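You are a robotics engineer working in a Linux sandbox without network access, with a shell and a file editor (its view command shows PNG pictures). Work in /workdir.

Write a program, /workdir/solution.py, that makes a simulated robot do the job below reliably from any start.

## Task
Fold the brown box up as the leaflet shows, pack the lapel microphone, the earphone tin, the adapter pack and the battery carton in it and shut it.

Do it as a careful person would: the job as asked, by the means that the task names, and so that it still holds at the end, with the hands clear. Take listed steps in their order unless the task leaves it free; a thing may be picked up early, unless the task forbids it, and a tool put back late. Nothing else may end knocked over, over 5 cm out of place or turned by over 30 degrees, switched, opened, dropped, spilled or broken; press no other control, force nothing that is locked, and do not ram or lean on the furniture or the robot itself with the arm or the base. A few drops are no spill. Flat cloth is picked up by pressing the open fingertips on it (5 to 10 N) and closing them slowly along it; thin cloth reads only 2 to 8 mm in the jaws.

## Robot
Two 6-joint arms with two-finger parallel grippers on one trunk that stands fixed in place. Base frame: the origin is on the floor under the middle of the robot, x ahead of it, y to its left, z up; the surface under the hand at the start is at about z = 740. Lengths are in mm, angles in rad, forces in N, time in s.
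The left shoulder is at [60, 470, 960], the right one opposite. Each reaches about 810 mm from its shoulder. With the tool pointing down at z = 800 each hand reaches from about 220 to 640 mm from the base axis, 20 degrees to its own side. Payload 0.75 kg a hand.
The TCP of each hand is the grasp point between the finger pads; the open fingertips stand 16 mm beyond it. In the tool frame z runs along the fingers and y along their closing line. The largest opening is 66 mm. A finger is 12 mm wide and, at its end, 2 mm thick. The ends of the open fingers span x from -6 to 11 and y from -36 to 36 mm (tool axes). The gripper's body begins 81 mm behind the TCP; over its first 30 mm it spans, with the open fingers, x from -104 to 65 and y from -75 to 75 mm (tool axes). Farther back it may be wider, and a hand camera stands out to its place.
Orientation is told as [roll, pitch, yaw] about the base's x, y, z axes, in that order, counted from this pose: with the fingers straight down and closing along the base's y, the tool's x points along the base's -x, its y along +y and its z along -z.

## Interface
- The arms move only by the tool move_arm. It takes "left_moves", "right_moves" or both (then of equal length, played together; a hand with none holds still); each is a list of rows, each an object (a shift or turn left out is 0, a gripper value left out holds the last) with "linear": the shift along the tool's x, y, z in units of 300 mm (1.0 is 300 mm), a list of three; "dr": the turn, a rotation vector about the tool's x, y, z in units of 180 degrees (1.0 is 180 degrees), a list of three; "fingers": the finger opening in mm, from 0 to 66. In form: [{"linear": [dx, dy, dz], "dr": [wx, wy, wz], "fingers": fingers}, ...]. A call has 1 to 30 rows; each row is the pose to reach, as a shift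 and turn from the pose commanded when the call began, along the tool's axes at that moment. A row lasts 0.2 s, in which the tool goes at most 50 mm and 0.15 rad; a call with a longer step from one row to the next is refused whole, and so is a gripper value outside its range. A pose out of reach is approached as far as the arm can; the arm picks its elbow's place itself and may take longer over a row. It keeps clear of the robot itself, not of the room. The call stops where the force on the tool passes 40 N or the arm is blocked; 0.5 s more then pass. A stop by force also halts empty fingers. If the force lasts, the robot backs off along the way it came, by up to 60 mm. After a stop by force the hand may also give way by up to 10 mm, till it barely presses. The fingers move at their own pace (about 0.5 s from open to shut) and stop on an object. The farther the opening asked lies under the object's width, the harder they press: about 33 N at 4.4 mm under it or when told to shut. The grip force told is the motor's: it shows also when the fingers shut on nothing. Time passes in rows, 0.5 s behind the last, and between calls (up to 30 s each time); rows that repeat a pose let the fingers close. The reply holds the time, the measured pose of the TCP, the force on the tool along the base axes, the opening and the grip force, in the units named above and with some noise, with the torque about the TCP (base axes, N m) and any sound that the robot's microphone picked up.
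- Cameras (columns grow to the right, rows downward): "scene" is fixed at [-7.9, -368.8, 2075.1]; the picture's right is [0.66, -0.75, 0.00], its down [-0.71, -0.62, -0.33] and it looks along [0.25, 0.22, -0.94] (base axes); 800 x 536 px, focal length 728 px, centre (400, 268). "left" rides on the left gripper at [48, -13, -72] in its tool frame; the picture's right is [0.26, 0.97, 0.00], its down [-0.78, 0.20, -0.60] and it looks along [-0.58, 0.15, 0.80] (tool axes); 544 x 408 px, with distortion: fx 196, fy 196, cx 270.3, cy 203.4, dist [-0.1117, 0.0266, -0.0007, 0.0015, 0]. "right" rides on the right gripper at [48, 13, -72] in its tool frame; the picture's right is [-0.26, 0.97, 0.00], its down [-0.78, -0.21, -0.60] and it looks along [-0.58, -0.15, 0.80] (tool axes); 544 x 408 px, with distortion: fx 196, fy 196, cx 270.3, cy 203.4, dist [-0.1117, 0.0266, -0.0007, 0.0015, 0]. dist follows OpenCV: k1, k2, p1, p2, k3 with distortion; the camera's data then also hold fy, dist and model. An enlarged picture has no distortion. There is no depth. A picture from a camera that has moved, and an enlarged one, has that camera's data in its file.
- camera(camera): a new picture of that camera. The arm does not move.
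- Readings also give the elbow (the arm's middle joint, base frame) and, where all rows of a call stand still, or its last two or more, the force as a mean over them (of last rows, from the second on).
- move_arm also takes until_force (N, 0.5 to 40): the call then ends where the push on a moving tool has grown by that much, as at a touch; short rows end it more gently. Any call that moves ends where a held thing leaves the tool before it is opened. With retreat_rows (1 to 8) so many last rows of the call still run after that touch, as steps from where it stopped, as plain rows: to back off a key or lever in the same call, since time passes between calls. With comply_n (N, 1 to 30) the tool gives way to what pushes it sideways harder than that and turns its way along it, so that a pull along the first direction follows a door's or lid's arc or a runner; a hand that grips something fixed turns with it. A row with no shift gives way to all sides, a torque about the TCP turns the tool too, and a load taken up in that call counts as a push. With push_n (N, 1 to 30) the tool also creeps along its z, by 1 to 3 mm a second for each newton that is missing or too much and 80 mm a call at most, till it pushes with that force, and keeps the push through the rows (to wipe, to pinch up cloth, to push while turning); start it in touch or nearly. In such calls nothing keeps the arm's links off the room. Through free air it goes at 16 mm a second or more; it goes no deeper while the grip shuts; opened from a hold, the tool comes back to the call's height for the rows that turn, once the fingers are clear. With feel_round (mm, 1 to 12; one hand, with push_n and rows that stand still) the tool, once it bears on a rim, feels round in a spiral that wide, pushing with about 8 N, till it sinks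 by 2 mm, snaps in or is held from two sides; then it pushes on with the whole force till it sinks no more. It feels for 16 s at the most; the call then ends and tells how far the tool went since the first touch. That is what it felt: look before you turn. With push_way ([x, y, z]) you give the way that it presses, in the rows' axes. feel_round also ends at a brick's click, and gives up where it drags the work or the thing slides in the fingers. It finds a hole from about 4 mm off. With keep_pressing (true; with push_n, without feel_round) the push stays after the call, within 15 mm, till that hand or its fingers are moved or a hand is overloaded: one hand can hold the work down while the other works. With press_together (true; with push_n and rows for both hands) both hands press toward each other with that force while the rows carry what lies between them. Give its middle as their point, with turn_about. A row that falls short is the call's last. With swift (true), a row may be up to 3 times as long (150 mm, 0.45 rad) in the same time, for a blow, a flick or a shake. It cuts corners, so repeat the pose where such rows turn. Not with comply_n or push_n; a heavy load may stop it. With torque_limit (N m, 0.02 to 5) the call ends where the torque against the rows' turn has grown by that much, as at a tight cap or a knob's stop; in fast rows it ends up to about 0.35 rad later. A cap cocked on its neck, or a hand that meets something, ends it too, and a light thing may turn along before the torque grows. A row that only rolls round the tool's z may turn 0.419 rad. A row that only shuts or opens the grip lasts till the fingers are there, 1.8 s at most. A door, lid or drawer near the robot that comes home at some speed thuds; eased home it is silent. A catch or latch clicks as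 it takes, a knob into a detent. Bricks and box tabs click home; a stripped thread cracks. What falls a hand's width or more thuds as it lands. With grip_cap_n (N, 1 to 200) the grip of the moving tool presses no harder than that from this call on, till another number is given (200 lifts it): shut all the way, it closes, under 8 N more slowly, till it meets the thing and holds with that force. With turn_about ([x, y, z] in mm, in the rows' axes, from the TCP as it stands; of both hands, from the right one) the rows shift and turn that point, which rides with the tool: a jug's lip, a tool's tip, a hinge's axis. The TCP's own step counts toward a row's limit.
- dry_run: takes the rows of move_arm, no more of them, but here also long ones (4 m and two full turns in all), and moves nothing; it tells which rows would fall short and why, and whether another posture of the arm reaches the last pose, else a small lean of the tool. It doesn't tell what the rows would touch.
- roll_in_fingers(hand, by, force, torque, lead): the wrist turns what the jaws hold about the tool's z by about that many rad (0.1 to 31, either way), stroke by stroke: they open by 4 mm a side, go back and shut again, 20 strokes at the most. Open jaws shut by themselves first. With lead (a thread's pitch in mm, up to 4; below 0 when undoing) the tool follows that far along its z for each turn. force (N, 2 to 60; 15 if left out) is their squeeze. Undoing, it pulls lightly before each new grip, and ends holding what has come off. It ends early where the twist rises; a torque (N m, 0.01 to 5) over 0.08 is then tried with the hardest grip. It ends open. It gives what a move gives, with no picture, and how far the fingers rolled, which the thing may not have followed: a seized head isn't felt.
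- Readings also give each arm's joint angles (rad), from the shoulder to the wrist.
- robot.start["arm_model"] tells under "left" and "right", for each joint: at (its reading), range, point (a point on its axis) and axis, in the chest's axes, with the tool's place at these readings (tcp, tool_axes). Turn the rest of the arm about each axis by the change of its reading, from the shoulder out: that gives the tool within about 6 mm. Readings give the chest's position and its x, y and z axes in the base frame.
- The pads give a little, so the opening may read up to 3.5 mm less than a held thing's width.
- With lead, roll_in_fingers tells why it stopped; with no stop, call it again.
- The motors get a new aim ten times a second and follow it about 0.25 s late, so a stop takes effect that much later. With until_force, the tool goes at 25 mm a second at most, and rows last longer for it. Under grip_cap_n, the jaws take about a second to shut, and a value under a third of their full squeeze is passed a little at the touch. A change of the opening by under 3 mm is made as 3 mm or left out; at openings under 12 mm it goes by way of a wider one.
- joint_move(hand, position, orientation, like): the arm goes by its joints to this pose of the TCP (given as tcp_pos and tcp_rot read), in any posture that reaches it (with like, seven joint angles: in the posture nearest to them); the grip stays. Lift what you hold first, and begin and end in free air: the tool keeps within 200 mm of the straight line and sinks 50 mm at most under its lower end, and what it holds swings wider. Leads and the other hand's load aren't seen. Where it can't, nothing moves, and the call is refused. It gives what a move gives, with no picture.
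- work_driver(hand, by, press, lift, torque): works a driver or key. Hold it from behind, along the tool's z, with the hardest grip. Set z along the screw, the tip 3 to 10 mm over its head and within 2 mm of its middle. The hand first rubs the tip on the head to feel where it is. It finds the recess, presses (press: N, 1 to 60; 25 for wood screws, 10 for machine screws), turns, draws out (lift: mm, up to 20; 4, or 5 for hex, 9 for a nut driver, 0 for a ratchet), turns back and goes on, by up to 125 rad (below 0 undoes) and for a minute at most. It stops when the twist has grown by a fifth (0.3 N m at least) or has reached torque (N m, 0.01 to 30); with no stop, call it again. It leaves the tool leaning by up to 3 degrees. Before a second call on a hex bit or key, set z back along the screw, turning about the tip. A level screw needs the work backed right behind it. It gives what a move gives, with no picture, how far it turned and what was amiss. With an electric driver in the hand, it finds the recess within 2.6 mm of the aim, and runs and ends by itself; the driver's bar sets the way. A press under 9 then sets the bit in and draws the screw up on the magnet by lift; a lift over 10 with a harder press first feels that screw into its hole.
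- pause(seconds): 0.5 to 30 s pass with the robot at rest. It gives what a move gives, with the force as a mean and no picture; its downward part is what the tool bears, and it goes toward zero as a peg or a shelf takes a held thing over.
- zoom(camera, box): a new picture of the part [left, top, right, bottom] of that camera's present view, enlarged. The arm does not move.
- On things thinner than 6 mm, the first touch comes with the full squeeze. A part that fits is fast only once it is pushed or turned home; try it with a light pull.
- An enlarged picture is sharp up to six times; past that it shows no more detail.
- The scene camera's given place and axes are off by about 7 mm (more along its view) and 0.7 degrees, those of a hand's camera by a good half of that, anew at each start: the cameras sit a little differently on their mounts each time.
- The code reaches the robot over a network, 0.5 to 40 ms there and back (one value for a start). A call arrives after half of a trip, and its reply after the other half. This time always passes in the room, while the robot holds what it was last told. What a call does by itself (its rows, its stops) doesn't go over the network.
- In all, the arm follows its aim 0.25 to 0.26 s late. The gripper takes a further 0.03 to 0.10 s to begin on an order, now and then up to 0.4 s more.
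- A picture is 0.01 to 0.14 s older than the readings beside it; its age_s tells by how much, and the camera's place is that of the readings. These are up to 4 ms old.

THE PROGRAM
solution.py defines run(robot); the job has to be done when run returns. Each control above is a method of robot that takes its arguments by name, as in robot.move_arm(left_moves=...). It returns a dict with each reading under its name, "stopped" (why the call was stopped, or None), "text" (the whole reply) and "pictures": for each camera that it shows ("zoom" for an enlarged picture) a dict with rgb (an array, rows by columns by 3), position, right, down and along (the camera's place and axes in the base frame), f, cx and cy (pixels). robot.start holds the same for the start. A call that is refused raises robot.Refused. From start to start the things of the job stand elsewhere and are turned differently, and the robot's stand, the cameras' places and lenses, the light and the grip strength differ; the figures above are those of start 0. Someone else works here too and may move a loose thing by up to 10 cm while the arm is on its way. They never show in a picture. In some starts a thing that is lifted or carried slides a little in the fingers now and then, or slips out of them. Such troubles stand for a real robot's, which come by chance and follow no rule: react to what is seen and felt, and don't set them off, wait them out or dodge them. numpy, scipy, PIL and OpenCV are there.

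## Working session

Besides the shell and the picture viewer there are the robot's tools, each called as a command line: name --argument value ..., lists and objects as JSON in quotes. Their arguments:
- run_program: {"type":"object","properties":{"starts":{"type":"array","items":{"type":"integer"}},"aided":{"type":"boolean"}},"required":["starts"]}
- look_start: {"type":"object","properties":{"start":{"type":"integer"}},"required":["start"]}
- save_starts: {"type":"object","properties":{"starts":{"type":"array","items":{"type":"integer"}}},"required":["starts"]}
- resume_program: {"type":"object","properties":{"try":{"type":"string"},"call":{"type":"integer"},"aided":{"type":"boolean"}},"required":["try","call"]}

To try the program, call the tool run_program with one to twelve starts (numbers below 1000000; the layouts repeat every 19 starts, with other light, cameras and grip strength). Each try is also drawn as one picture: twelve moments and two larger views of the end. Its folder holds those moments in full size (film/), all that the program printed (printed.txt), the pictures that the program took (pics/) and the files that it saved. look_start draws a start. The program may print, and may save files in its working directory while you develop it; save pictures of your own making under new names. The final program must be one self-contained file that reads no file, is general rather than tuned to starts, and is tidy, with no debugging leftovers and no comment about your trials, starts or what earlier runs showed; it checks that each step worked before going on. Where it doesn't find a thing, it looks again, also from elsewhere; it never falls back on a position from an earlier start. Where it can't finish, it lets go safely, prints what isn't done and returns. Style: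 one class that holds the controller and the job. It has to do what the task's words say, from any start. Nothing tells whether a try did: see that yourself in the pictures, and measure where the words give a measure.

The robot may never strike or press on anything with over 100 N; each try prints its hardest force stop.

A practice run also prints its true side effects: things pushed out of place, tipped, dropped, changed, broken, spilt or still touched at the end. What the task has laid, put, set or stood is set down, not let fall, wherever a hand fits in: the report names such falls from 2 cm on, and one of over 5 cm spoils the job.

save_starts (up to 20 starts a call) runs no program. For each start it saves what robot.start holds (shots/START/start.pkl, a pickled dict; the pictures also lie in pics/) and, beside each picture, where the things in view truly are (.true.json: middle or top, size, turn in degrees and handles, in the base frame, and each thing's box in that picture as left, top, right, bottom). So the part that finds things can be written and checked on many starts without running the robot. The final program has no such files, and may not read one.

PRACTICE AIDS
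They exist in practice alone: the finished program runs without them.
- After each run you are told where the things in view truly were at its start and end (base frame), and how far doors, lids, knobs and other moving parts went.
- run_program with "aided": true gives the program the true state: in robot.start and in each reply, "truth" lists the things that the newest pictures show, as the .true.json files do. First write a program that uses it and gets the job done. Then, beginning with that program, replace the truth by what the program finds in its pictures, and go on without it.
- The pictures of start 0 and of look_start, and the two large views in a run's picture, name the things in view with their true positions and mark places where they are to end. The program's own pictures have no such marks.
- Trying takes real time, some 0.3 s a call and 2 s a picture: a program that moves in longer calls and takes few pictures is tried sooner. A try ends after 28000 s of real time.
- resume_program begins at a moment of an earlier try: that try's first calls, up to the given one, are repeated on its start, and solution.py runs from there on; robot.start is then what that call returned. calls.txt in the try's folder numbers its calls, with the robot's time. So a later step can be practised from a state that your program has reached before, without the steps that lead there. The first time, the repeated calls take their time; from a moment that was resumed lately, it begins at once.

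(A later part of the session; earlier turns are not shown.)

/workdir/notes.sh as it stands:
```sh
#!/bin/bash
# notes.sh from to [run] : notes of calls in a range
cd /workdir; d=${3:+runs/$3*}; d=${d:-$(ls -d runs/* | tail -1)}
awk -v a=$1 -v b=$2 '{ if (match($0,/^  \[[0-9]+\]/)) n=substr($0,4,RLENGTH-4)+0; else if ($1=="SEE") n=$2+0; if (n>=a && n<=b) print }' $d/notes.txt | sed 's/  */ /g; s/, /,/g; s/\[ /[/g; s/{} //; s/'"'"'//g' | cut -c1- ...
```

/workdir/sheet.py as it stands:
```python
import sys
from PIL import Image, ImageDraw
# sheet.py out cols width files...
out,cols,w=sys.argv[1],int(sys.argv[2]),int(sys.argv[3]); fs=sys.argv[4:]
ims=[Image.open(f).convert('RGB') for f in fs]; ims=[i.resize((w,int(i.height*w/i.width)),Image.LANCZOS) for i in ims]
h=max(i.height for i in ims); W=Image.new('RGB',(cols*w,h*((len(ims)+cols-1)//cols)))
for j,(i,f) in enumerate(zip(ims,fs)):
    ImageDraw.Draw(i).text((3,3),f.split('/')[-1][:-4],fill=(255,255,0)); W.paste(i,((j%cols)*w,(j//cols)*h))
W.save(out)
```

```bash
cd /workdir; ./outs.sh 8 b | cut -c1-250
```

```text
== runs/056_start101
    scene [0.14 0.  ]
    cal rms 0.74  box [465.2 -13.1 740. ] -10.61
  fold_front_raise_front_wall 355 -> 438 95 1.3 {front wall: 51, wall top: 49} TRUE {wall top: 37, inner wall: 30}
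  prise_rim_far_wing_14 482 -> 431 -58 1.4  TRUE {far wing: 11}
  prise_rim_flap_14 533 -> 432 -57 4.4 {flap: 26} TRUE {flap: 13}
  fold_rim_far_wing 558 -> 434 -56 5.2 {far wing: 96} TRUE {flap: 13}
  fold_rim_near_wing 593 -> 431 -57 2.9 {near wing: 92} TRUE {flap: 13}
      upset: stopped in row 10 (right hand): the held thing left the tool; the commanded pose is now the measured one
     find 741 battery carton scene 0.21 [ -40. -144.] -1 (TRUE, [-42.0, -144.0, 21.0], 27)
     find 743 battery carton hand 0.26 [ -41. -145.] 174 (TRUE, [-42.0, -144.0, 21.0], 27)
  fetch_battery_carton 741 -> 433 -56 2.8  
  shut 806 -> 433 -56 2.6 {back wall: 87, lid: 97, flap: 87} 
  steps 32 slides 5
== runs/056_start102
    scene [0.07 0.  ]
    cal rms 0.67  box [421.23  41.36 740.  ] 13.51
  prise_side_far_14 96 -> 428 96 5.9  TRUE {far side: 8}
  prise_side_far_16 122 -> 422 96 9.6 {far side: 6} TRUE {far side: 18}
  slide 148 -> 436 91 5.7  TRUE {far side: 18}
  slide 166 -> 429 93 2.3  TRUE {far side: 18}
  fold_side_near 185 -> 431 94 1.1 {near side: 94, near front ear: -42, near back ear: -41} TRUE {far side: 18}
  prise_front_14 355 -> 435 99 3.6 {inner wall: 13} TRUE {inner wall: 6}
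  fold_front_raise_front_wall 382 -> 435 99 3.4 {front wall: 52, wall top: 45} TRUE {wall top: 51, inner wall: 8}
  prise_rim_far_wing_14 502 -> 433 -53 0.2  TRUE {far wing: 10}
  prise_rim_far_wing_16 529 -> 434 -52 3.1 {far wing: 13} TRUE {far wing: 18}
  prise_rim_flap_14 556 -> 435 -52 3.1 {flap: 18} TRUE {flap: 12, far wing: 18}
  fold_rim_far_wing 583 -> 436 -50 3.9 {far wing: 95} TRUE {flap: 12, near wing: 13}
  fold_rim_near_wing 620 -> 432 -53 1.2 {near wing: 89} TRUE {flap: 12}
  shut 813 -> 432 -54 1.8 {back wall: 89, lid: 96, flap: 87} 
  steps 32 slides 6
== runs/056_start103
    scene [0.06 0.  ]
    cal rms 0.92  box [467.64   3.08 740.  ] -3.47
  fold_front_raise_front_wall 300 -> 440 100 4.3 {front wall: 52, wall top: 45, inner wall: 12} TRUE {wall top: 50, inner wall: 8}
  prise_rim_far_wing_14 425 -> 433 -55 -0.7  TRUE {far wing: 12}
  prise_rim_flap_14 479 -> 434 -54 2.1 {flap: 4} TRUE {flap: 12}
  fold_rim_far_wing 506 -> 436 -52 2.8 {far wing: 95} TRUE {flap: 12}
  fold_rim_near_wing 543 -> 430 -53 -0.4 {near wing: 87} TRUE {flap: 12}
  shut 738 -> 431 -52 -0.2 {back wall: 87, lid: 98, flap: 87} 
  steps 28 slides 3
== runs/056_start104
    scene [0.09 0.  ]
    cal rms 0.94  box [475.12  34.52 740.  ] 5.56
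  fold_side_near 105 -> 427 90 4.2 {near side: 95, near front ear: -38, near back ear: -43} TRUE {near front ear: -43}
  fold_side_far 139 -> 428 91 5.2 {far side: 95, far front ear: -40, far back ear: -34} TRUE {near front ear: -43}
    STOP 189 stopped in row 12 (right hand): the force on the tool passed its limit at 40 N (the readings are from after the stop); the commanded pose is now the measured one (left, [28, 36, 108, 71, 26, -113], [-2.7, 2.2,
      upset: stopped in row 12 (right hand): the force on the tool passed its limit at 40 N (the readings are from after the stop); the commanded pose is now the measured one
    STOP 191 stopped in row 7 (right hand): the force on the tool passed its limit at 40 N (the readings are from after the stop); the commanded pose is now the measured one (left, [29, 36, 108, 70, 25, -112], [-1.1, 0.3, 
    STOP 193 stopped in row 6 (right hand): the force on the tool passed its limit at 40 N (the readings are from after the stop); the commanded pose is now the measured one (left, [30, 36, 107, 70, 26, -112], [-2.0, -0.3,
    STOP 195 stopped in row 6 (right hand): the force on the tool passed its limit at 40 N (the readings are from after the stop); the commanded pose is now the measured one (left, [30, 36, 107, 70, 26, -112], [-0.7, -1.0,
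  turn_ear_in_near_front 174 -> 431 119 20.5 {near side: 126, far back ear: -23} misfit 0.21 TRUE {near side: 114, near front ear: 9, far back ear: -34, xy: [8.0, 5.0]}
   -> 430 119 21.2 {near side: 129, far back ear: -27} misfit 0.21 TRUE {near side: 114, near front ear: 9, far back ear: -34, xy: [7.0, 5.0]}
   -> 428 117 21.9 {near side: 134, far back ear: -31} misfit 0.08 TRUE {near side: 114, near front ear: 9, xy: [4.0, 5.0]}
   -> 428 116 22.1 {flap: 6, near side: 125, near back ear: -17, near wing: 18, far wing: -15} misfit 0.08 TRUE {flap: 0, near wing: 0, far wing: 0, near side: 114, near back ear: -43, near front ear: 9, xy: [4.0, 4.0]}
   -> 1404 116 22.1 {near side: 94, near back ear: -43, near wing: -57} misfit 0.05 TRUE {near wing: 0, near side: 64, near front ear: 29, far front ear: -32, xy: [-10.0, -957.0]}
    easiest left 39 -637.9
    easiest right 12 -740.5
    GIVEUP the left hand cant reach [1314.  346.  856.] 207
  steps 7 slides 2
== runs/056_start105
    scene [0.05 0.  ]
    cal rms 0.74  box [469.25   3.8  740.  ] 6.05
  fold_front_raise_front_wall 362 -> 446 88 1.7 {inner wall: 22} TRUE {inner wall: 28}
    STOP 412 stopped in row 1 (left hand): the force on the tool passed its limit at 40 N (the readings are from after the stop); the commanded pose is now the measured one (left, [33, 38, 103, 65, 29, -109], [-1.4, 0.2, 1
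      upset: stopped in row 1 (left hand): the force on the tool passed its limit at 40 N (the readings are from after the stop); the commanded pose is now the measured one
  prise_front_14 391 -> 439 80 -1.9 {front wall: 28} misfit 0.05 TRUE {front wall: 5, inner wall: 58}
   -> 439 81 -1.9  misfit 0.06 TRUE {front wall: 5, inner wall: 58}
   -> 438 81 -1.9  misfit 0.02 TRUE {front wall: 5, inner wall: 58}
    easiest right (1, 20, 40) -20.8
    GIVEUP the right hand cant reach [438. -67. 784.] 441
  steps 16 slides 3
== runs/056_start106
    scene [0.1 0. ]
    cal rms 0.81  box [406.91  21.44 740.  ] -3.08
  prise_side_far_14 172 -> 431 95 6.8 {far side: 16} TRUE {far side: 20}
  slide 199 -> 434 93 4.7  TRUE {far side: 20}
  slide 233 -> 433 94 2.7  TRUE {far side: 20}
  fold_side_far 247 -> 431 97 4.2 {far side: 92, far front ear: -32, far back ear: -26} 
  fold_front_raise_front_wall 433 -> 433 95 3.1 {front wall: 53, wall top: 41, inner wall: 16} TRUE {wall top: 50, inner wall: 8}
  prise_rim_far_wing_14 560 -> 433 -54 -0.5  TRUE {far wing: 9}
    STOP 605 stopped in row 19 (right hand): the force on the tool passed its limit at 40 N (the readings are from after the stop); the commanded pose is now the measured one (left, [36, 42, 86, -20, 34, -36], [-8.0, 5.6, 
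      upset: stopped in row 19 (right hand): the force on the tool passed its limit at 40 N (the readings are from after the stop); the commanded pose is now the measured one
  prise_rim_far_wing_16 587 -> 434 -53 2.3  TRUE {far wing: 16}
  prise_rim_far_wing_18 614 -> 433 -53 4.6 {far wing: 14} TRUE {far wing: 24}
  prise_rim_flap_14 641 -> 434 -53 4.6 {flap: 6} TRUE {flap: 12, far wing: 24}
  fold_rim_far_wing 666 -> 434 -53 4.6 {far wing: 97} TRUE {flap: 12}
  fold_rim_near_wing 701 -> 428 -53 2.8 {near wing: 92} TRUE {flap: 12}
     find 845 battery carton scene 0.65 [-36.  48.] 3
     find 889 adapter pack scene 0.67 [-37. -27.] 174
     find 891 battery carton scene 0.69 [-37.  47.] 1
  shut 893 -> 429 -52 2.7 {back wall: 87, lid: 97, flap: 87} 
  steps 35 slides 6
== runs/056_start107
    scene [0.1 0. ]
    cal rms 0.58  box [467.99  14.14 740.  ] 7.12
  prise_side_far_14 77 -> 434 89 2.3 {far side: 13} TRUE {far side: 18}
  fold_side_near 104 -> 435 91 1.7 {near side: 94, near front ear: -43, near back ear: -39} TRUE {far side: 18}
  prise_front_16 301 -> 437 94 4.0 {inner wall: 11} TRUE {inner wall: 6}
  fold_front_raise_front_wall 328 -> 437 95 4.0 {front wall: 52, wall top: 46} TRUE {wall top: 52}
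  fold_front_roll_front_wall 359 -> 439 97 4.4 {front wall: 92, wall top: 55, inner wall: 25} TRUE {wall top: 79, inner wall: 100}
  prise_rim_far_wing_14 451 -> 430 -56 0.3 {far wing: 14} TRUE {far wing: 19}
  prise_rim_flap_14 478 -> 431 -55 0.3 {flap: 22} TRUE {flap: 12, far wing: 19}
  fold_rim_far_wing 505 -> 432 -53 1.1 {flap: 27, near wing: 18, far wing: 97} TRUE {flap: 12}
  fold_rim_near_wing 537 -> 431 -54 -0.1 {near wing: 91} TRUE {flap: 12}
     find 707 lapel microphone scene None (TRUE, [198.0, -216.0, 14.0], 0)
      study lapel microphone 0.32 0.21 [[-1.0, -0.02, 0.0, 197.14], [0.02, -1.0, 0.0, -216.39], [0.0, 0.0, 1.0, 14.0]]
      upset: stopped in row 6 (right hand): the held thing left the tool; the commanded pose is now the measured one
  fetch_lapel_microphone 737 -> 444 -52 -0.5  
  shut 784 -> 440 -53 -1.1 {back wall: 87, lid: 97, flap: 87} 
  steps 30 slides 4
== runs/056_start9
    scene [0.07 0.  ]
    cal rms 0.6 f box [477.58  34.78 740.  ] 5.53
  prise_front_16 334 -> 437 88 0.8 {inner wall: -4} TRUE {inner wall: 6}
  prise_front_18 361 -> 439 88 1.0  TRUE {inner wall: 15}
  fold_front_raise_front_wall 387 -> 439 87 0.9 {front wall: 53, wall top: 43, inner wall: 13} TRUE {near front ear: 87, inner wall: 18}
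  fold_front_roll_front_wall 419 -> 441 88 0.9 {front wall: 86, wall top: 77, inner wall: 97} TRUE {near front ear: 90}
  fold_rim_near_wing 628 -> 428 -58 -0.2 {near wing: 94} 
     find 730 earphone tin scene 2.37 [ 117. -121.] 90
      study earphone tin 0.3 0.26 [[1.0, -0.01, 0.0, 28.68], [0.01, 1.0, 0.0, -207.66], [0.0, 0.0, 1.0, 13.5]]
     find 780 lapel microphone scene 3.31 [  88. -181.] 122 (TRUE, [108.0, -202.0, 14.0], 0)
     find 784 lapel microphone hand 0.7 [ 109. -202.] 8
      study lapel microphone 0.49 0.24 [[0.99, -0.13, 0.0, 109.41], [0.13, 0.99, 0.0, -202.16], [0.0, 0.0, 1.0, 14.0]]
     find 810 lapel microphone scene 1.45 [ 33. -28.] 178
      study lapel microphone 0.39 0.3 [[-1.0, 0.0, 0.0, 33.24], [-0.0, -1.0, 0.0, -27.96], [0.0, 0.0, 1.0, 14.0]]
     find 820 adapter pack scene 3.97 [ -76. -206.] 155 (TRUE, [-48.0, -213.0, 14.0], 0)
      study adapter pack 0.46 0.39 [[1.0, -0.01, 0.0, -46.31], [0.01, 1.0, 0.0, -212.53], [0.0, 0.0, 1.0, 13.5]]
     find 846 adapter pack scene 2.65 [-38. -24.] 179 (TRUE, [-36.0, -31.0, 13.0], 0)
     find 848 adapter pack hand 0.96 [-35. -32.] 2
      study adapter pack 0.95 0.54 [[-0.98, -0.0, 0.19, -37.18], [0.0, -1.0, 0.01, -31.14], [0.19, 0.01, 0.98, 20.47]]
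     find 857 battery carton scene 0.92 [-35.  43.] 180
     find 859 battery carton hand 1.63 [-21.  44.] 175 (TRUE, [-35.0, 45.0, 12.0], 0)
     find 861 battery carton hand 0.84 [-35.  45.] 180
     find 864 battery carton hand 0.74 [-34.  46.] 180
      study battery carton 1.11 0.93 [[-1.0, -0.0, 0.0, -35.41], [0.0, -1.0, 0.0, 45.55], [0.0, 0.0, 1.0, 12.5]]
     find 867 lapel microphone scene 1.55 [ 33. -28.] 178
      study lapel microphone 0.43 0.33 [[-1.0, -0.0, 0.0, 32.81], [0.0, -1.0, 0.0, -27.99], [0.0, 0.0, 1.0, 14.0]]
     find 877 adapter pack scene 3.57 [-21.  -7.] 83 (TRUE, [-36.0, -31.0, 13.0], 0)
     find 879 adapter pack hand 0.87 [-36. -33.] -180
      study adapter pack 0.93 0.48 [[-0.98, -0.01, 0.21, -36.77], [0.01, -1.0, 0.0, -30.75], [0.21, 0.0, 0.98, 19.97]]
  shut 886 -> 427 -57 0.3 {back wall: 88, lid: 90, flap: 87} 
  steps 32 slides 5
```

```bash
cd /workdir; ./notes.sh 139 200 056_start104; grep STOP runs/056_start104/out.txt | cut -c150-; echo; ./notes.sh 335 445 056_start105; ls runs/056_start104/s_* runs/056_start105/s_[34]*
```

```text
SEE 139 fold_side_near [427. 90.] 4.2 {near side: 95.1,near front ear: -38.0,near back ear: -43.0,far side: 17.1} | TRUE {near front ear: -43}
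STEP fold_side_far 139
 easiest right (35,np.int64(82)) 7.7
 easiest left (1,-18,-30) 2.0
 [150] l beside [-8,0,25] [54,-1,4] e [0 0 0] w66 g0 {far side: 13.7} box [1 0] 0.2
 [151] l f0 [-0. 0. 0.] [-16,3,26] [47,2,6] e [4 3 1] w66 g0 {far side: 16.0} box [1 0] 0.2
 [152] l f1 [-1. -1. -1.] [-18,2,31] [45,3,11] e [5 3 -2] w66 g1 {far side: 22.7} box [1 0] 0.2
 [153] l f2 [-4. 0. 2.] [-22,3,39] [41,3,19] e [4 4 0] w66 g0 {far side: 33.4} box [1 0] 0.3
 [154] l f3 [-5. -1. 2.] [-28,3,46] [35,3,27] e [5 5 0] w66 g0 {far side: 44.7} box [1 1] 0.7
 [155] l f4 [-6. -2. 1.] [-39,3,54] [25,3,35] e [7 5 4] w66 g0 {far side: 60.7} box [1 1] 0.7
 [156] l f5 [-7. -4. -1.] [-53,1,54] [11,0,37] e [3 3 1] w66 g1 {far side: 77.6} box [1 1] 0.7
 [157] l f6 [-7. -5. -2.] [-65,1,55] [-1,0,37] e [0 2 1] w66 g0 {far side: 97.9} box [1 1] 0.7
 [158] l f7 [-6. -7. -4.] [-74,0,51] [-11,-1,34] e [0 1 0] w66 g1 {far side: 115.3} box [1 1] 0.8
 [159] l f8 [-5. -7. -4.] [-86,-4,48] [-22,-6,31] e [-4 -3 1] w66 g0 {far side: 133.8} box [1 1] 0.7
 [160] l f9 [-4. -7. -6.] [-88,-5,46] [-24,-6,30] e [2 -4 6] w66 g0 {far side: 135.5,far back ear: -1.6,far front ear: -1.6} box [1 1] 0.7
 [161] l f10 [-4. -6. -8.] [-90,-4,43] [-26,-6,27] e [5 -3 11] w66 g0 {far side: 141.9,far back ear: -12.6,far front ear: -12.6} box [1 1] 0.7
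 [162] l insist [-4. -6. -14.] [-92,-4,39] [-28,-6,24] e [3 -3 7] w66 g0 {far side: 147.8,far back ear: -29.4,far front ear: -29.4} box [1 1] 0.8
 [163] l insist [-4. -7. -18.] [-96,-3,34] [-32,-6,19] e [-1 -3 2] w66 g0 {far side: 157.4,far back ear: -61.2,far front ear: -65.3} box [1 1] 0.8
 [164] l insist [-4. -6. -19.] [-96,-3,34] [-32,-6,18] e [-1 -3 2] w66 g0 {far front ear: -67.8} box [1 1] 0.8
 [165] l insist [-4. -5. -20.] [-96,-3,34] [-32,-6,18] e [-1 -3 2] w66 g1 box [1 1] 0.8
 [166] l insist [-4. -4. -21.] [-96,-2,33] [-32,-6,18] e [-1 -3 1] w66 g1 {far front ear: -69.6} box [1 1] 0.8
 [167] l held [-96,-2,33] [-32,-6,18] e [-1 -2 1] w66 g0 {far side: 158.3,far back ear: -62.2} box [1 1] 0.8
 [168] l back [-46,1,53] [17,0,35] e [1 3 0] w66 g0 {far side: 94.7,far back ear: -34.5,far front ear: -39.6} box [1 2] 0.8
SEE 174 fold_side_far [428. 91.] 5.2 {near side: 94.3,near front ear: -38.0,near back ear: -42.6,far side: 94.7,far front ear: -39.5,far back ear: -34.4} | TRUE {near front ear: -43}
STEP turn_ear_in_near_front 174
 easiest left (35,np.int64(-82)) 10.2
 easiest right (0,-28.0) 13.5
 easiest right (0,-28.0) 16.6
 [184] r behind [-145,-113,22] [-79,-113,22] e [0 0 0] w66 g0 box [0 0] -0.2
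 [185] r 50 [-84,-123,18] [-18,-122,18] e [-7 -1 0] w66 g0 {near side: 97.2,near front ear: 19.9} box [6 4] 1.4
 [186] r swept [-85,-118,15] [-19,-121,16] e [3 -17 -1] w66 g0 {near side: 101.8,front wall: -2.8,wall top: 2.0} box [24 19] 4.8 tilt 1
 [188] r again [-146,-131,20] [-116,-134,20] e [0 2 1] w30 g0 {near side: 94.8,near front ear: 4.6,front wall: -0.0,wall top: 0.7} box [23 18] 4.8
STOP 189 stopped in row 12 (right hand): the force on the tool passed its limit at 40 N (the readings are from after the stop); the commanded pose is now the measured one (left,[28,36,108,71,26,-113],[-2.7,2.2,4.0],[30.0
 upset: stopped in row 12 (right hand): the force on the tool passed its limit at 40 N (the readings are from after the stop); the commanded pose is now the measured one
STOP 191 stopped in row 7 (right hand): the force on the tool passed its limit at 40 N (the readings are from after the stop); the commanded pose is now the measured one (left,[29,36,108,70,25,-112],[-1.1,0.3,1.9],[22.0,
STOP 193 stopped in row 6 (right hand): the force on the tool passed its limit at 40 N (the readings are from after the stop); the commanded pose is now the measured one (left,[30,36,107,70,26,-112],[-2.0,-0.3,3.0],[20.0
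STOP 195 stopped in row 6 (right hand): the force on the tool passed its limit at 40 N (the readings are from after the stop); the commanded pose is now the measured one (left,[30,36,107,70,26,-112],[-0.7,-1.0,0.7],[16.0
SEE 200 turn_ear_in_near_front [431. 119.] 20.5 {near side: 125.6,near front ear: -38.0,near back ear: -42.1,far side: 93.0,far front ear: -41.1,far back ear: -23.3} | misfit 0.21 TRUE {near side: 114,near front ear: 9,f
 now the measured one ('left', [28, 36, 108, 71, 26, -113], [-2.7, 2.2, 4.0], [30.0, 68.0, 8.0]) ('right', [49, 45, 82, 30, 37, -65], [1.7, 3.7, 2.6], [-54.0, -94.0, 18.0])
now the measured one ('left', [29, 36, 108, 70, 25, -112], [-1.1, 0.3, 1.9], [22.0, 58.0, 10.0]) ('right', [49, 44, 81, 26, 42, -58], [1.8, 1.4, -1.3], [-62.0, -104.0, 26.0])
now the measured one ('left', [30, 36, 107, 70, 26, -112], [-2.0, -0.3, 3.0], [20.0, 54.0, 11.0]) ('right', [49, 43, 80, 25, 46, -55], [1.8, 3.0, 0.1], [-71.0, -109.0, 33.0])
now the measured one ('left', [30, 36, 107, 70, 26, -112], [-0.7, -1.0, 0.7], [16.0, 48.0, 12.0]) ('right', [49, 42, 79, 23, 51, -51], [3.4, 3.4, -0.6], [-79.0, -113.0, 42.0])

SEE 338 prise_front_14 [445. 89.] 1.7 {near side: 90.4,near front ear: 86.5,near back ear: 88.1,far side: 92.0,far front ear: 87.7,far back ear: 85.8} | 
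STEP prise_front_16 338
 easiest left (35,np.int64(-82)) 13.6
 easiest right (-1,0,30) 3.3
 [352] r shut [1.9,1.4,17.8] [-5,1,1] [53,0,-2] e [0 1 -1] w58 g12 box [1 -1] 0.1
 [353] r rolled [-11.2,-16.3,25.7] [-1,2,4] [46,0,26] e [6 -3 -2] w52 g16 {near front ear: 88.8,wall top: 14.2,inner wall: 15.8} box [0 0] 0.2
 [355] r open [-5,7,5] [46,7,31] e [4 3 1] w57 g0 {near front ear: 92.1,wall top: 1.4,inner wall: 6.3} box [1 0] 0.2
SEE 362 prise_front_16 [446. 88.] 1.7 {inner wall: 8.8,near side: 90.6,near front ear: 86.9,near back ear: 87.7,far side: 91.8,far front ear: 87.7,far back ear: 84.8} | 
STEP fold_front_raise_front_wall 362
 easiest left (35,np.int64(-82)) 13.7
 easiest right (-1,-40,0) 18.2
 [373] r beside [60,-1,43] [110,-1,1] e [1 0 0] w66 g0 {near front ear: 85.4} box [0 0] 0.3
 [374] r f0 [0. 0. 0.] [54,3,42] [105,2,0] e [9 4 -2] w66 g0 {wall top: -1.6,inner wall: 4.5} box [1 0] 0.1
 [375] r f1 [1. 6. -2.] [53,4,42] [104,2,1] e [11 4 -6] w66 g0 box [0 0] 0.4
 [376] r f2 [1. 10. -0.] [50,5,60] [101,2,18] e [11 8 -2] w66 g1 {wall top: 6.7,inner wall: 15.9} box [2 1] 1.0
 [377] r f3 [0. 11. -1.] [23,3,93] [73,2,49] e [-4 7 10] w66 g0 {front wall: 1.9,wall top: 14.5,inner wall: 53.4} box [2 1] 1.0
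 [378] r f4 [-3. 8. -4.] [-16,-23,105] [34,-22,62] e [-19 -21 4] w66 g0 {front wall: 0.3,wall top: -1.3,inner wall: 28.3} box [1 0] 0.2
 [379] r f5 [3. 4. -5.] [-26,-2,106] [26,-3,65] e [1 -1 -7] w66 g0 box [1 0] 0.2
 [380] r f6 [1. 2. -1.] [-56,0,113] [-5,-1,71] e [1 0 -2] w66 g0 box [1 0] 0.2
 [381] r f0 [0. 1. 0.] [-64,0,112] [-13,-1,70] e [1 0 0] w66 g0 box [1 0] 0.2
 [382] r f0 [1. 2. -0.] [-70,-1,105] [-19,-1,64] e [0 0 -1] w66 g0 box [1 0] 0.2
 [383] r f0 [1. 2. -0.] [-72,-1,100] [-22,-1,58] e [-1 0 1] w66 g0 box [1 0] 0.2
 [384] r f0 [1. 2. -1.] [-71,-2,94] [-21,-2,51] e [-1 -1 1] w66 g0 box [1 0] 0.2
 [385] r held [-71,-2,91] [-20,-3,49] e [0 -2 -2] w66 g0 box [0 0] 0.4
 [386] r back [0,-2,116] [51,-3,74] e [1 -2 -1] w66 g0 box [0 0] 0.4
SEE 391 fold_front_raise_front_wall [446. 88.] 1.7 {front wall: 2.4,wall top: 1.2,inner wall: 22.4,near side: 90.6,near front ear: 86.9,near back ear: 88.1,far side: 91.4,far front ear: 87.5,far back ear: 85.6} | TRUE {i
STEP prise_front_14 391
 easiest left (35,np.int64(-82)) 13.7
 easiest right (-1,0,30) 1.6
 [407] r shut [0.9,4.8,14.1] [6,-1,-1] [15,-1,-1] e [-12 -3 -1] w9 g9 {wall top: 5.9,inner wall: 69.1} box [-1 -3] -0.3
 [408] r rolled [-0.1,-0.4,10.4] [4,-1,4] e [-9 -10 -13] w3 g15 {wall top: 11.9,inner wall: 100.0} box [-2 -5] -0.7
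 [410] r open [2,0,5] [9,0,9] e [-7 -9 -10] w8 g2 {front wall: 1.8,wall top: 6.7,inner wall: 98.5} box [-2 -5] -0.8
STOP 412 stopped in row 1 (left hand): the force on the tool passed its limit at 40 N (the readings are from after the stop); the commanded pose is now the measured one (left,[33,38,103,65,29,-109],[-1.4,0.2,1.5],[-14.0,
 upset: stopped in row 1 (left hand): the force on the tool passed its limit at 40 N (the readings are from after the stop); the commanded pose is now the measured one
SEE 421 prise_front_14 [439. 80.] -1.9 {front wall: 28.0,wall top: 1.2,inner wall: 24.4,near side: 91.0,near front ear: 86.9,near back ear: 88.1,far side: 91.0,far front ear: 87.5,far back ear: 85.2} | misfit 0.05 TRUE {
SEE 422 prise_front_14 [439. 81.] -1.9 {front wall: 28.8,wall top: 1.2,inner wall: 22.4,near side: 90.6,near front ear: 86.6,near back ear: 88.1,far side: 90.8,far front ear: 87.4,far back ear: 85.5} | misfit 0.06 TRUE {
SEE 423 prise_front_14 [438. 81.] -1.9 {front wall: 28.4,wall top: 1.2,inner wall: 22.4,near side: 91.6,near front ear: 86.0,near back ear: 88.3,far side: 90.0,far front ear: 87.5,far back ear: 86.3} | misfit 0.02 TRUE {
STEP prise_front_16 423
 easiest left (35,np.int64(-82)) 15.8
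 easiest right (1,20,40) -20.8
 [441] r shut [4.2,7.0,7.6] [5,-3,-12] [20,-3,-13] e [-9 -8 -16] w14 g9 {near front ear: 69.0,front wall: 0.1,wall top: 1.9,inner wall: 87.0} box [1 -4] -0.4
GIVEUP the right hand cant reach [438. -67. 784.] 441
runs/056_start104/s_033_flat.png
runs/056_start104/s_051_slide.png
runs/056_start104/s_078_prise_side_near_14.png
runs/056_start104/s_105_prise_side_far_14.png
runs/056_start104/s_139_fold_side_near.png
runs/056_start104/s_174_fold_side_far.png
runs/056_start104/s_200_turn_ear_in_near_front.png
runs/056_start104/s_201_turn_ear_in_near_front.png
runs/056_start104/s_202_turn_ear_in_near_front.png
runs/056_start104/s_203_turn_ear_in_near_front.png
runs/056_start104/s_207_turn_ear_in_near_front.png
runs/056_start105/s_311_turn_ear_in_far_back.png
runs/056_start105/s_338_prise_front_14.png
runs/056_start105/s_362_prise_front_16.png
runs/056_start105/s_391_fold_front_raise_front_wall.png
runs/056_start105/s_421_prise_front_14.png
runs/056_start105/s_422_prise_front_14.png
runs/056_start105/s_423_prise_front_14.png
```

```bash
cd /workdir; python3 sheet.py tmp/a.png 3 520 runs/056_start104/s_174_fold_side_far.png runs/056_start104/s_200_turn_ear_in_near_front.png runs/056_start104/s_207_turn_ear_in_near_front.png runs/056_start105/s_362_prise_front_16.png runs/056_start105/s_391*.png runs/056_start105/s_421*.png; for r in 055_start0 055_start12 056_start101 056_start102 056_start103 056_start106 056_start107 056_start9; do echo $r; grep -A12 "STEP turn_ear_in_near_front" runs/$r/notes.txt | grep -E " (50|swept|again|squeezed)" | sed 's/  */ /g; s/, /,/g; s/\[ /[/g' | tr -d "'" | cut -c1-170; done
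```

```text
055_start0
 [235] r 50 [-72,-116,19] [-6,-116,19] e [-4 2 0] w66 g1 {near side: 92.7,near front ear: 45.6} box [0 0] 0.0
 [236] r swept [-54,-89,17] [11,-90,16] e [0 -2 -1] w66 g0 {near front ear: 96.9} box [0 0] 0.0
 [238] r again [-112,-126,20] [-82,-126,20] e [-1 1 1] w30 g0 {near front ear: 46.9} box [0 0] 0.1
 [239] r squeezed 27.6 [-96,-60,17] [-71,-60,17] e [0 -2 -1] w25 g0 {near front ear: 145.8} box [0 0] 0.2
055_start12
 [220] r 50 [-72,-115,17] [-6,-115,17] e [-4 2 0] w66 g0 {near side: 92.6,near front ear: 47.2} box [0 0] 0.2
 [221] r swept [-53,-89,14] [13,-90,14] e [2 -2 -1] w66 g0 {near front ear: 95.6} box [0 0] 0.2
 [223] r again [-111,-127,17] [-80,-127,18] e [-1 -2 -1] w31 g0 {near front ear: 46.4} box [0 0] 0.2
 [224] r squeezed 27.9 [-96,-60,15] [-71,-60,15] e [1 -3 -2] w26 g1 {near front ear: 145.1} box [1 1] 0.7
056_start101
 [218] r 50 [-71,-118,16] [-5,-117,16] e [-4 1 -1] w66 g1 {near side: 92.8,near front ear: 43.7} box [0 0] -0.3
 [219] r swept [-54,-91,15] [12,-91,15] e [0 -3 -2] w66 g0 {near front ear: 91.5} box [0 0] -0.3
 [221] r again [-111,-129,18] [-80,-129,18] e [-1 -1 -1] w31 g0 {near front ear: 44.2} box [0 0] -0.2
 [222] r squeezed 27.7 [-97,-63,14] [-70,-63,14] e [0 -4 -3] w27 g0 {near front ear: 139.3} box [1 1] 0.0
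056_start102
 [268] r 50 [-72,-116,17] [-6,-115,17] e [-4 2 -1] w66 g0 {near side: 92.6,near front ear: 48.1} box [0 0] -0.1
 [269] r swept [-53,-89,16] [13,-90,16] e [2 -2 -1] w66 g0 {near front ear: 96.0} box [0 0] -0.1
 [271] r again [-111,-127,19] [-81,-127,19] e [0 0 0] w30 g0 {near front ear: 46.5} box [0 0] -0.0
 [272] r squeezed 27.7 [-98,-61,15] [-70,-61,15] e [0 -3 -3] w28 g1 {near front ear: 142.2} box [1 1] 0.3
056_start103
 [188] r 50 [-73,-117,16] [-7,-117,16] e [-5 1 -2] w66 g0 {near side: 92.7,near front ear: 45.3} box [0 0] -0.0
 [189] r swept [-53,-91,14] [13,-91,14] e [2 -3 -2] w66 g0 {near front ear: 93.9} box [0 0] 0.0
 [191] r again [-110,-128,18] [-80,-128,18] e [0 -1 -1] w30 g0 {near front ear: 45.4} box [0 0] -0.0
 [192] r squeezed 27.7 [-99,-63,13] [-72,-63,13] e [-1 -5 -4] w26 g1 {near front ear: 142.3} box [1 1] 0.2
056_start106
 [295] r 50 [-72,-117,15] [-6,-116,15] e [-4 2 -3] w66 g1 {near side: 92.6,near front ear: 48.1} box [0 1] 0.1
 [296] r swept [-53,-90,14] [13,-91,14] e [1 -2 -2] w66 g0 {near front ear: 94.9} box [0 1] 0.1
 [298] r again [-113,-128,18] [-82,-128,18] e [-2 -1 -1] w31 g0 {near front ear: 45.9} box [0 1] 0.2
 [299] r squeezed 27.8 [-98,-62,15] [-70,-63,14] e [1 -3 -3] w28 g1 {near front ear: 140.2} box [1 2] 0.7
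056_start107
 [187] r 50 [-73,-116,21] [-7,-116,20] e [-3 3 3] w66 g1 {near side: 92.7,near front ear: 45.7} box [2 1] 0.5
 [188] r swept [-55,-89,20] [10,-90,19] e [1 0 3] w66 g0 {near front ear: 98.9} box [2 1] 0.5
 [190] r again [-113,-125,23] [-83,-125,23] e [0 2 4] w30 g0 {near front ear: 48.0} box [2 1] 0.5
 [191] r squeezed 27.7 [-97,-60,20] [-70,-61,20] e [2 -2 2] w27 g0 {near side: 90.5,near front ear: 143.7} box [2 2] 0.6
056_start9
 [207] r 50 [-71,-118,18] [-5,-117,18] e [-4 1 0] w66 g0 {near side: 92.6,near front ear: 47.6} box [0 1] -0.2
 [208] r swept [-53,-92,16] [13,-92,16] e [2 -3 -1] w66 g0 {near front ear: 93.9} box [0 1] -0.2
 [210] r again [-110,-129,18] [-80,-129,18] e [0 -1 -1] w30 g0 {near front ear: 45.5} box [0 1] -0.2
 [211] r squeezed 27.6 [-98,-63,16] [-70,-63,15] e [1 -4 -3] w28 g1 {near side: 90.9,near front ear: 141.4} box [1 2] 0.3
```

View /workdir/tmp/a.png

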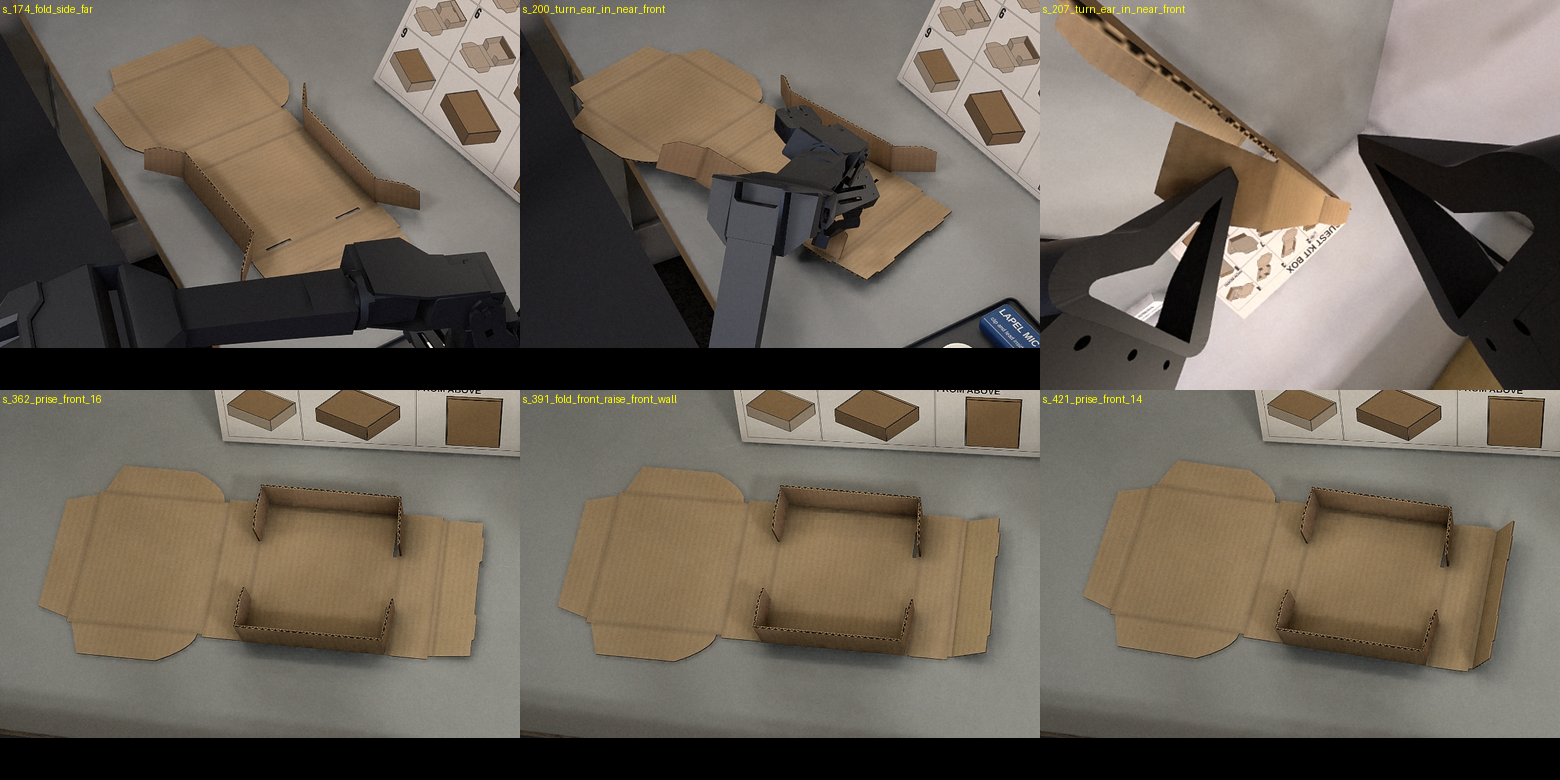

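```bash
cd /workdir; ./notes.sh 587 614 056_start106; grep STOP runs/056_start106/out.txt | cut -c150-;  grep -E "^(STEP|SEE)" runs/056_start106/out.txt | sed -n 1,26p | cut -c1-170 | tr -d "'" | grep SEE; grep -h -A2 "STEP turn_ear" runs/056*/notes.txt | grep -c easiest;  for e in near_front far_front near_back far_back; do echo $e; grep -h -A3 "STEP turn_ear_in_$e" runs/05[56]*/notes.txt | grep easiest | grep -v int64 | awk '{print $3,$4}' | sort | uniq -c; done
```

```text
SEE 587 prise_rim_far_wing_14 [433. -54.] -0.5 {front wall: 89.5,wall top: 80.0,inner wall: 99.0,near side: 90.0,near front ear: 89.5,near back ear: 84.8,near wing: 12.2,far side: 90.0,far front ear: 89.5,far back ear: 8
STEP prise_rim_far_wing_16 587
 easiest right (32,np.int64(85)) 13.7
 easiest left (1,0,0) 3.7
 [604] l shut [3.0,1.5,23.1] [-14,0,0] [39,1,-3] e [-5 -1 -2] w53 g13 box [-1 -1] -0.3
STOP 605 stopped in row 19 (right hand): the force on the tool passed its limit at 40 N (the readings are from after the stop); the commanded pose is now the measured one (left,[36,42,86,-20,34,-36],[-8.0,5.6,2.1],[98.0,
 upset: stopped in row 19 (right hand): the force on the tool passed its limit at 40 N (the readings are from after the stop); the commanded pose is now the measured one
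SEE 614 prise_rim_far_wing_16 [434. -53.] 2.3 {front wall: 89.5,wall top: 80.0,inner wall: 99.0,near side: 90.0,near front ear: 89.5,near back ear: 84.8,near wing: 11.6,far side: 90.0,far front ear: 89.5,far back ear: 85
STEP prise_rim_far_wing_18 614
 easiest right (32,np.int64(85)) 16.1
 easiest left (1,0,0) 6.9
 now the measured one ('left', [36, 42, 86, -20, 34, -36], [-8.0, 5.6, 2.1], [98.0, 246.0, 12.0]) ('right', [42, 42, 94, 46, 28, 89], [3.0, 1.9, 0.2], [-18.0, -3.0, 6.0])
SEE 35 flat [407.  22.] -3.1 {} |  
SEE 54 slide [436.  87.] 0.0 {} |  
SEE 80 prise_side_near_14 [437.  90.] 0.2 {near side: 11.7} |  
SEE 107 prise_side_far_14 [432.  90.] 3.4 {near side: 11.4, far side: 10.6} |  
SEE 137 fold_side_near [434.  92.] 2.7 {near side: 95.4, near front ear: -45.3, near back ear: -42.6, far side: 11.0} |  
SEE 172 fold_side_far [436.  94.] 2.8 {near side: 95.4, near front ear: -45.3, near back ear: -42.6, far side: 11.4, far front ear: -2.3, far back ear: -1.9} 
SEE 199 prise_side_far_14 [431.  95.] 6.8 {near side: 95.2, near front ear: -45.5, near back ear: -42.2, far side: 16.0, far front ear: -2.7, far back ear: -1
SEE 218 slide [434.  93.] 4.7 {near side: 94.8, near front ear: -45.5, near back ear: -42.2, far side: 16.0, far front ear: -2.7, far back ear: -1.7} |  TRUE 
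SEE 233 slide [432.  94.] 3.7 {near side: 94.8, near front ear: -45.3, near back ear: -42.0, far side: 16.4, far front ear: -2.9, far back ear: -1.7} |  
SEE 247 slide [433.  94.] 2.7 {near side: 94.7, near front ear: -45.1, near back ear: -42.4, far side: 15.8, far front ear: -3.3, far back ear: -0.9} |  TRUE 
SEE 282 fold_side_far [431.  97.] 4.2 {near side: 95.1, near front ear: -44.9, near back ear: -42.8, far side: 91.5, far front ear: -31.9, far back ear: -26.4
SEE 307 turn_ear_in_near_front [433.  99.] 5.0 {near side: 91.0, near front ear: 86.2, near back ear: -41.6, far side: 91.6, far front ear: -31.0, far back ear
SEE 330 turn_ear_in_far_front [432.  98.] 4.6 {near side: 91.6, near front ear: 85.8, near back ear: -42.6, far side: 89.0, far front ear: 88.1, far back ear:
58
near_front
     20 (0, -28.0)
far_front
      1 (0, 40.0)
      4 (12, 34.0)
      4 (12, 40.0)
      3 (18, 34.0)
      2 (18, 40.0)
      1 (6, 34.0)
      3 (6, 40.0)
near_back
     18 (0, 28.0)
far_back
     18 (0, -28.0)
```

```bash
cd /workdir; for e in far_front near_back far_back; do echo $e; for r in runs/05[56]*; do grep -A12 "STEP turn_ear_in_$e" $r/notes.txt | grep -E " (50) " | sed 's/  */ /g; s/, /,/g; s/\[ /[/g' | tr -d "'" | cut -c1-150; done; done; grep -h -A8 "STEP prise_front" runs/05[56]*/notes.txt | grep -E "shut|rolled|open" | sed 's/  */ /g; s/, /,/g; s/\[ /[/g; s/near front ear: [0-9.]*,*//; s/near side: [0-9.]*,*//; s/box.*//' | tr -d "'" | awk '/shut/{printf "\n"} {$1="";$2=""; sub(/\[[-0-9.,]*\.[-0-9.,]*\]/,""); printf "%s",$0}' | cut -c1-250
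```

```text
far_front
 [260] r 50 [18,-130,8] [82,-131,23] e [14 -13 5] w65 g0 {far front ear: 21.7} box [0 0] 0.0
 [259] r 50 [6,-121,21] [72,-122,21] e [4 -4 2] w66 g0 {far front ear: 41.9} box [0 -1] -0.0
 [243] r 50 [10,-123,12] [76,-124,19] e [8 -6 1] w66 g0 {far front ear: 32.6} box [0 0] -0.2
 [293] r 50 [6,-121,11] [72,-121,18] e [4 -3 -1] w66 g1 {far front ear: 40.4} box [0 0] -0.1
 [213] r 50 [14,-124,7] [77,-126,21] e [9 -7 2] w65 g0 {far front ear: 29.1} box [0 0] -0.2
 [249] r 50 [9,-124,11] [74,-125,18] e [8 -7 1] w66 g0 {far side: 93.4,far front ear: 34.3} box [1 -1] 0.0
 [318] r 50 [21,-130,7] [85,-131,22] e [14 -13 2] w66 g0 {far front ear: 18.8} box [-1 0] -0.5
 [212] r 50 [19,-129,7] [83,-130,22] e [16 -12 4] w66 g0 {far front ear: 20.9} box [0 0] -0.0
 [251] r 50 [8,-123,11] [74,-124,18] e [6 -6 0] w66 g0 {far side: 93.2,far front ear: 37.0} box [0 1] -0.2
near_back
 [284] l 50 [-72,115,20] [-6,114,19] e [-1 -1 0] w66 g0 {near back ear: 49.7,near side: 92.0} box [2 3] 0.2
 [284] l 50 [-72,117,18] [-6,116,18] e [-3 -1 -1] w66 g1 {near back ear: 45.9,near side: 92.0} box [1 1] 0.3
 [265] l 50 [-71,116,19] [-5,116,20] e [0 -1 0] w66 g0 {near back ear: 52.1} box [1 2] 0.1
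 [318] l 50 [-72,117,18] [-6,117,18] e [-3 0 -1] w66 g0 {near back ear: 49.0,near side: 91.9} box [0 1] 0.1
 [236] l 50 [-73,116,19] [-7,115,20] e [-3 -1 0] w66 g0 {near side: 91.9,near back ear: 50.4} box [1 2] 0.1
 [274] l 50 [-73,116,21] [-7,116,20] e [-3 -1 0] w66 g0 {near side: 91.4,near back ear: 45.9} box [1 2] 0.3
 [343] l 50 [-71,116,19] [-5,116,19] e [-2 0 0] w66 g1 {near back ear: 51.3} box [1 2] 0.2
 [237] l 50 [-69,118,21] [-3,118,21] e [1 0 1] w66 g0 {near side: 90.9,near back ear: 47.7} box [0 0] -0.1
 [273] l 50 [-71,117,18] [-5,117,18] e [-2 0 -2] w66 g0 {near back ear: 47.7,near side: 90.9} box [0 1] -0.0
far_back
 [309] l 50 [2,118,21] [68,117,21] e [1 2 2] w66 g1 {far back ear: 53.6} box [1 3] 0.2
 [309] l 50 [8,119,23] [74,120,23] e [5 2 3] w66 g0 {far back ear: 42.1} box [0 1] 0.1
 [290] l 50 [6,120,21] [71,120,21] e [4 3 2] w66 g0 {far back ear: 43.0,far side: 91.4} box [1 1] 0.1
 [343] l 50 [4,119,21] [70,119,21] e [2 3 2] w66 g0 {far back ear: 46.2,far side: 91.9} box [1 1] 0.1
 [261] l 50 [4,118,21] [70,118,22] e [2 1 2] w66 g0 {far side: 91.9,far back ear: 47.4} box [1 1] 0.1
 [299] l 50 [4,118,22] [70,118,22] e [3 2 3] w66 g0 {far back ear: 51.8} box [2 2] 0.4
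 [367] l 50 [7,121,21] [73,121,21] e [4 4 1] w66 g0 {far side: 90.7,far back ear: 42.1} box [1 2] 0.0
 [262] l 50 [8,121,24] [74,121,24] e [5 3 5] w66 g1 {far back ear: 42.4} box [1 0] 0.0
 [298] l 50 [7,120,24] [73,120,24] e [5 3 4] w66 g0 {far back ear: 44.3} box [0 1] -0.1

  shut  [-7,0,2] [53,0,0] e [-2 0 1] w60 g12 {}  rolled  [0,4,6] [35,3,22] e [0 -2 -3] w39 g0 {near side: 91.9,near front ear: 87.4}  open [13,10,7] [18,10,10] e [3 -2 -8] w6 g0 {near front ear: 85.3}
  shut  [-12,8,2] [53,9,0] e [-1 1 1] w65 g13 {}  rolled  [1,14,5] [46,11,26] e [9 2 -1] w50 g14 {wall top: 11.6,inner wall: 20.8}
  shut  [-3,-1,2] [52,0,0] e [0 0 1] w55 g12 {}  rolled  [1,4,5] [44,3,26] e [6 -1 -1] w48 g13 {wall top: 9.6,inner wall: 34.3}  open [-1,5,5] [48,4,28] e [6 2 0] w53 g0 {near front ear: 88.1,wall top: 0.8,inner wall: 16.8}
  shut  [-7,2,1] [53,1,-1] e [-2 1 0] w60 g12 {}  rolled  [0,4,4] [45,2,26] e [5 -2 -2] w51 g13 {near front ear: 88.7,wall top: 13.5,inner wall: 15.9}  open [14,6,7] [20,6,10] e [2 -1 -9] w7 g0 {near front ear: 85.3,wall top: -1.3,inner wall: 2.5}
  shut  [-4,3,1] [52,2,-1] e [1 1 0] w56 g14 {wall top: 0.4}  rolled  [-1,5,4] [45,3,25] e [6 -3 -2] w51 g16 {near front ear: 88.2,wall top: 11.5,inner wall: 21.8}  open [-6,8,5] [45,7,30] e [3 2 1] w57 g0 {near front ear: 93.3,wall top: 0.9,inner wa
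  shut  [-6,0,1] [51,-1,-2] e [-2 -1 -1] w58 g13 {}  rolled  [-3,1,5] [43,-1,27] e [3 -5 -1] w51 g11 {near front ear: 88.8,wall top: 14.4,inner wall: 15.9}  open [-6,5,6] [45,5,31] e [2 0 2] w57 g0 {near front ear: 92.6,wall top: 1.3,inner wall: 5.3}
  shut  [-2,1,1] [51,1,-1] e [0 1 0] w52 g15 {near front ear: 83.5,inner wall: 6.3}  rolled  [3,5,5] [43,4,25] e [6 -1 -2] w44 g15 {wall top: 5.4,inner wall: 35.9}  open [-2,7,6] [44,7,28] e [4 2 0] w50 g0 {near front ear: 86.4,wall top: -0.2,inner w
  shut  [-6,2,1] [53,1,-2] e [-2 1 -1] w59 g12 {}  rolled  [-1,3,4] [45,2,26] e [4 -3 -2] w51 g13 {near front ear: 89.2,wall top: 13.7,inner wall: 16.2}  open [-4,6,5] [47,6,31] e [3 2 1] w57 g0 {near front ear: 91.4,wall top: 0.7,inner wall: 6.0}
  shut  [-8,2,1] [53,2,-2] e [-2 1 -1] w60 g13 {}  rolled  [0,4,4] [46,2,26] e [5 -2 -1] w51 g14 {near front ear: 88.4,wall top: 13.7,inner wall: 15.7}  open [-4,7,6] [47,6,31] e [4 2 2] w57 g0 {near front ear: 90.8,wall top: 1.2,inner wall: 5.7}
  shut  [-8,-1,1] [53,-2,-2] e [-1 -1 -1] w61 g13 {}  rolled  [1,3,5] [20,3,14] e [-4 -4 -7] w22 g0 {near side: 91.8}  open [12,5,6] [17,6,9] e [1 -2 -9] w6 g0 {}
  shut  [-5,1,1] [53,0,-2] e [0 1 -1] w58 g12 {}  rolled  [-1,2,4] [46,0,26] e [6 -3 -2] w52 g16 {near front ear: 88.8,wall top: 14.2,inner wall: 15.8}  open [-5,7,5] [46,7,31] e [4 3 1] w57 g0 {near front ear: 92.1,wall top: 1.4,inner wall: 6.3}
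  shut  [6,-1,-1] [15,-1,-1] e [-12 -3 -1] w9 g9 {wall top: 5.9,inner wall: 69.1}  rolled  [4,-1,4] e [-9 -10 -13] w3 g15 {wall top: 11.9,inner wall: 100.0}  open [2,0,5] [9,0,9] e [-7 -9 -10] w8 g2 {front wall: 1.8,wall top: 6.7,inner wall: 98.5}
  shut  [5,-3,-12] [20,-3,-13] e [-9 -8 -16] w14 g9 {near front ear: 69.0,front wall: 0.1,wall top: 1.9,inner wall: 87.0}
  shut  [-7,2,2] [53,2,-1] e [-2 1 0] w60 g13 {}  rolled  [6,2,5] e [-7 -10 -11] w0 g6 {}  open [8,7,6] [14,7,9] e [-3 -6 -9] w6 g0 {}
  shut  [0,5,2] [53,5,-1] e [2 4 1] w54 g12 {}  rolled  [0,5,5] [46,4,27] e [5 -1 -1] w51 g13 {near front ear: 86.8,wall top: 13.9,inner wall: 16.6}  open [-4,8,6] [47,8,32] e [4 2 2] w57 g0 {near front ear: 90.1,wall top: 1.4,inner wall: 5.7}
  shut  [-8,0,1] [54,-1,-2] e [-2 0 -1] w62 g12 {}  rolled  [7,1,4] e [-8 -8 -13] w0 g15 {}  open [10,7,7] [16,7,10] e [-2 -2 -8] w6 g0 {}
  shut  [-4,-2,1] [54,-3,-2] e [0 -2 0] w57 g14 {}  rolled  [2,-1,4] [46,-3,25] e [7 -6 -2] w50 g14 {near front ear: 87.9,wall top: 12.6,inner wall: 17.3}  open [0,0,4] [50,-2,29] e [7 -1 0] w55 g0 {near front ear: 90.7,wall top: 0.8,inner wall: 6.2}
  shut  [-7,0,1] [54,0,-2] e [-1 0 -1] w61 g12 {}  rolled  [2,6,5] [18,6,12] e [-5 -3 -8] w18 g1 {near side: 91.9}  open [14,10,7] [20,10,10] e [3 0 -8] w6 g0 {}
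  shut  [-6,-1,1] [54,-1,-2] e [-1 0 -1] w60 g15 {}  rolled  [0,2,4] [46,0,26] e [6 -3 -2] w51 g14 {near front ear: 88.9,wall top: 14.6,inner wall: 17.5}  open [-4,5,6] [47,4,31] e [4 1 2] w57 g0 {near front ear: 93.2,wall top: 1.4,inner wall: 5.6}
  shut  [-3,0,1] [53,0,-2] e [1 0 -1] w56 g16 {near front ear: 84.6,inner wall: 6.5}  rolled  [2,3,4] [45,3,25] e [6 -2 -2] w48 g16 {near front ear: 86.3,wall top: 8.7,inner wall: 32.2}  open [0,5,4] [49,4,29] e [7 1 0] w54 g0 {near front ear: 88.9,w
```

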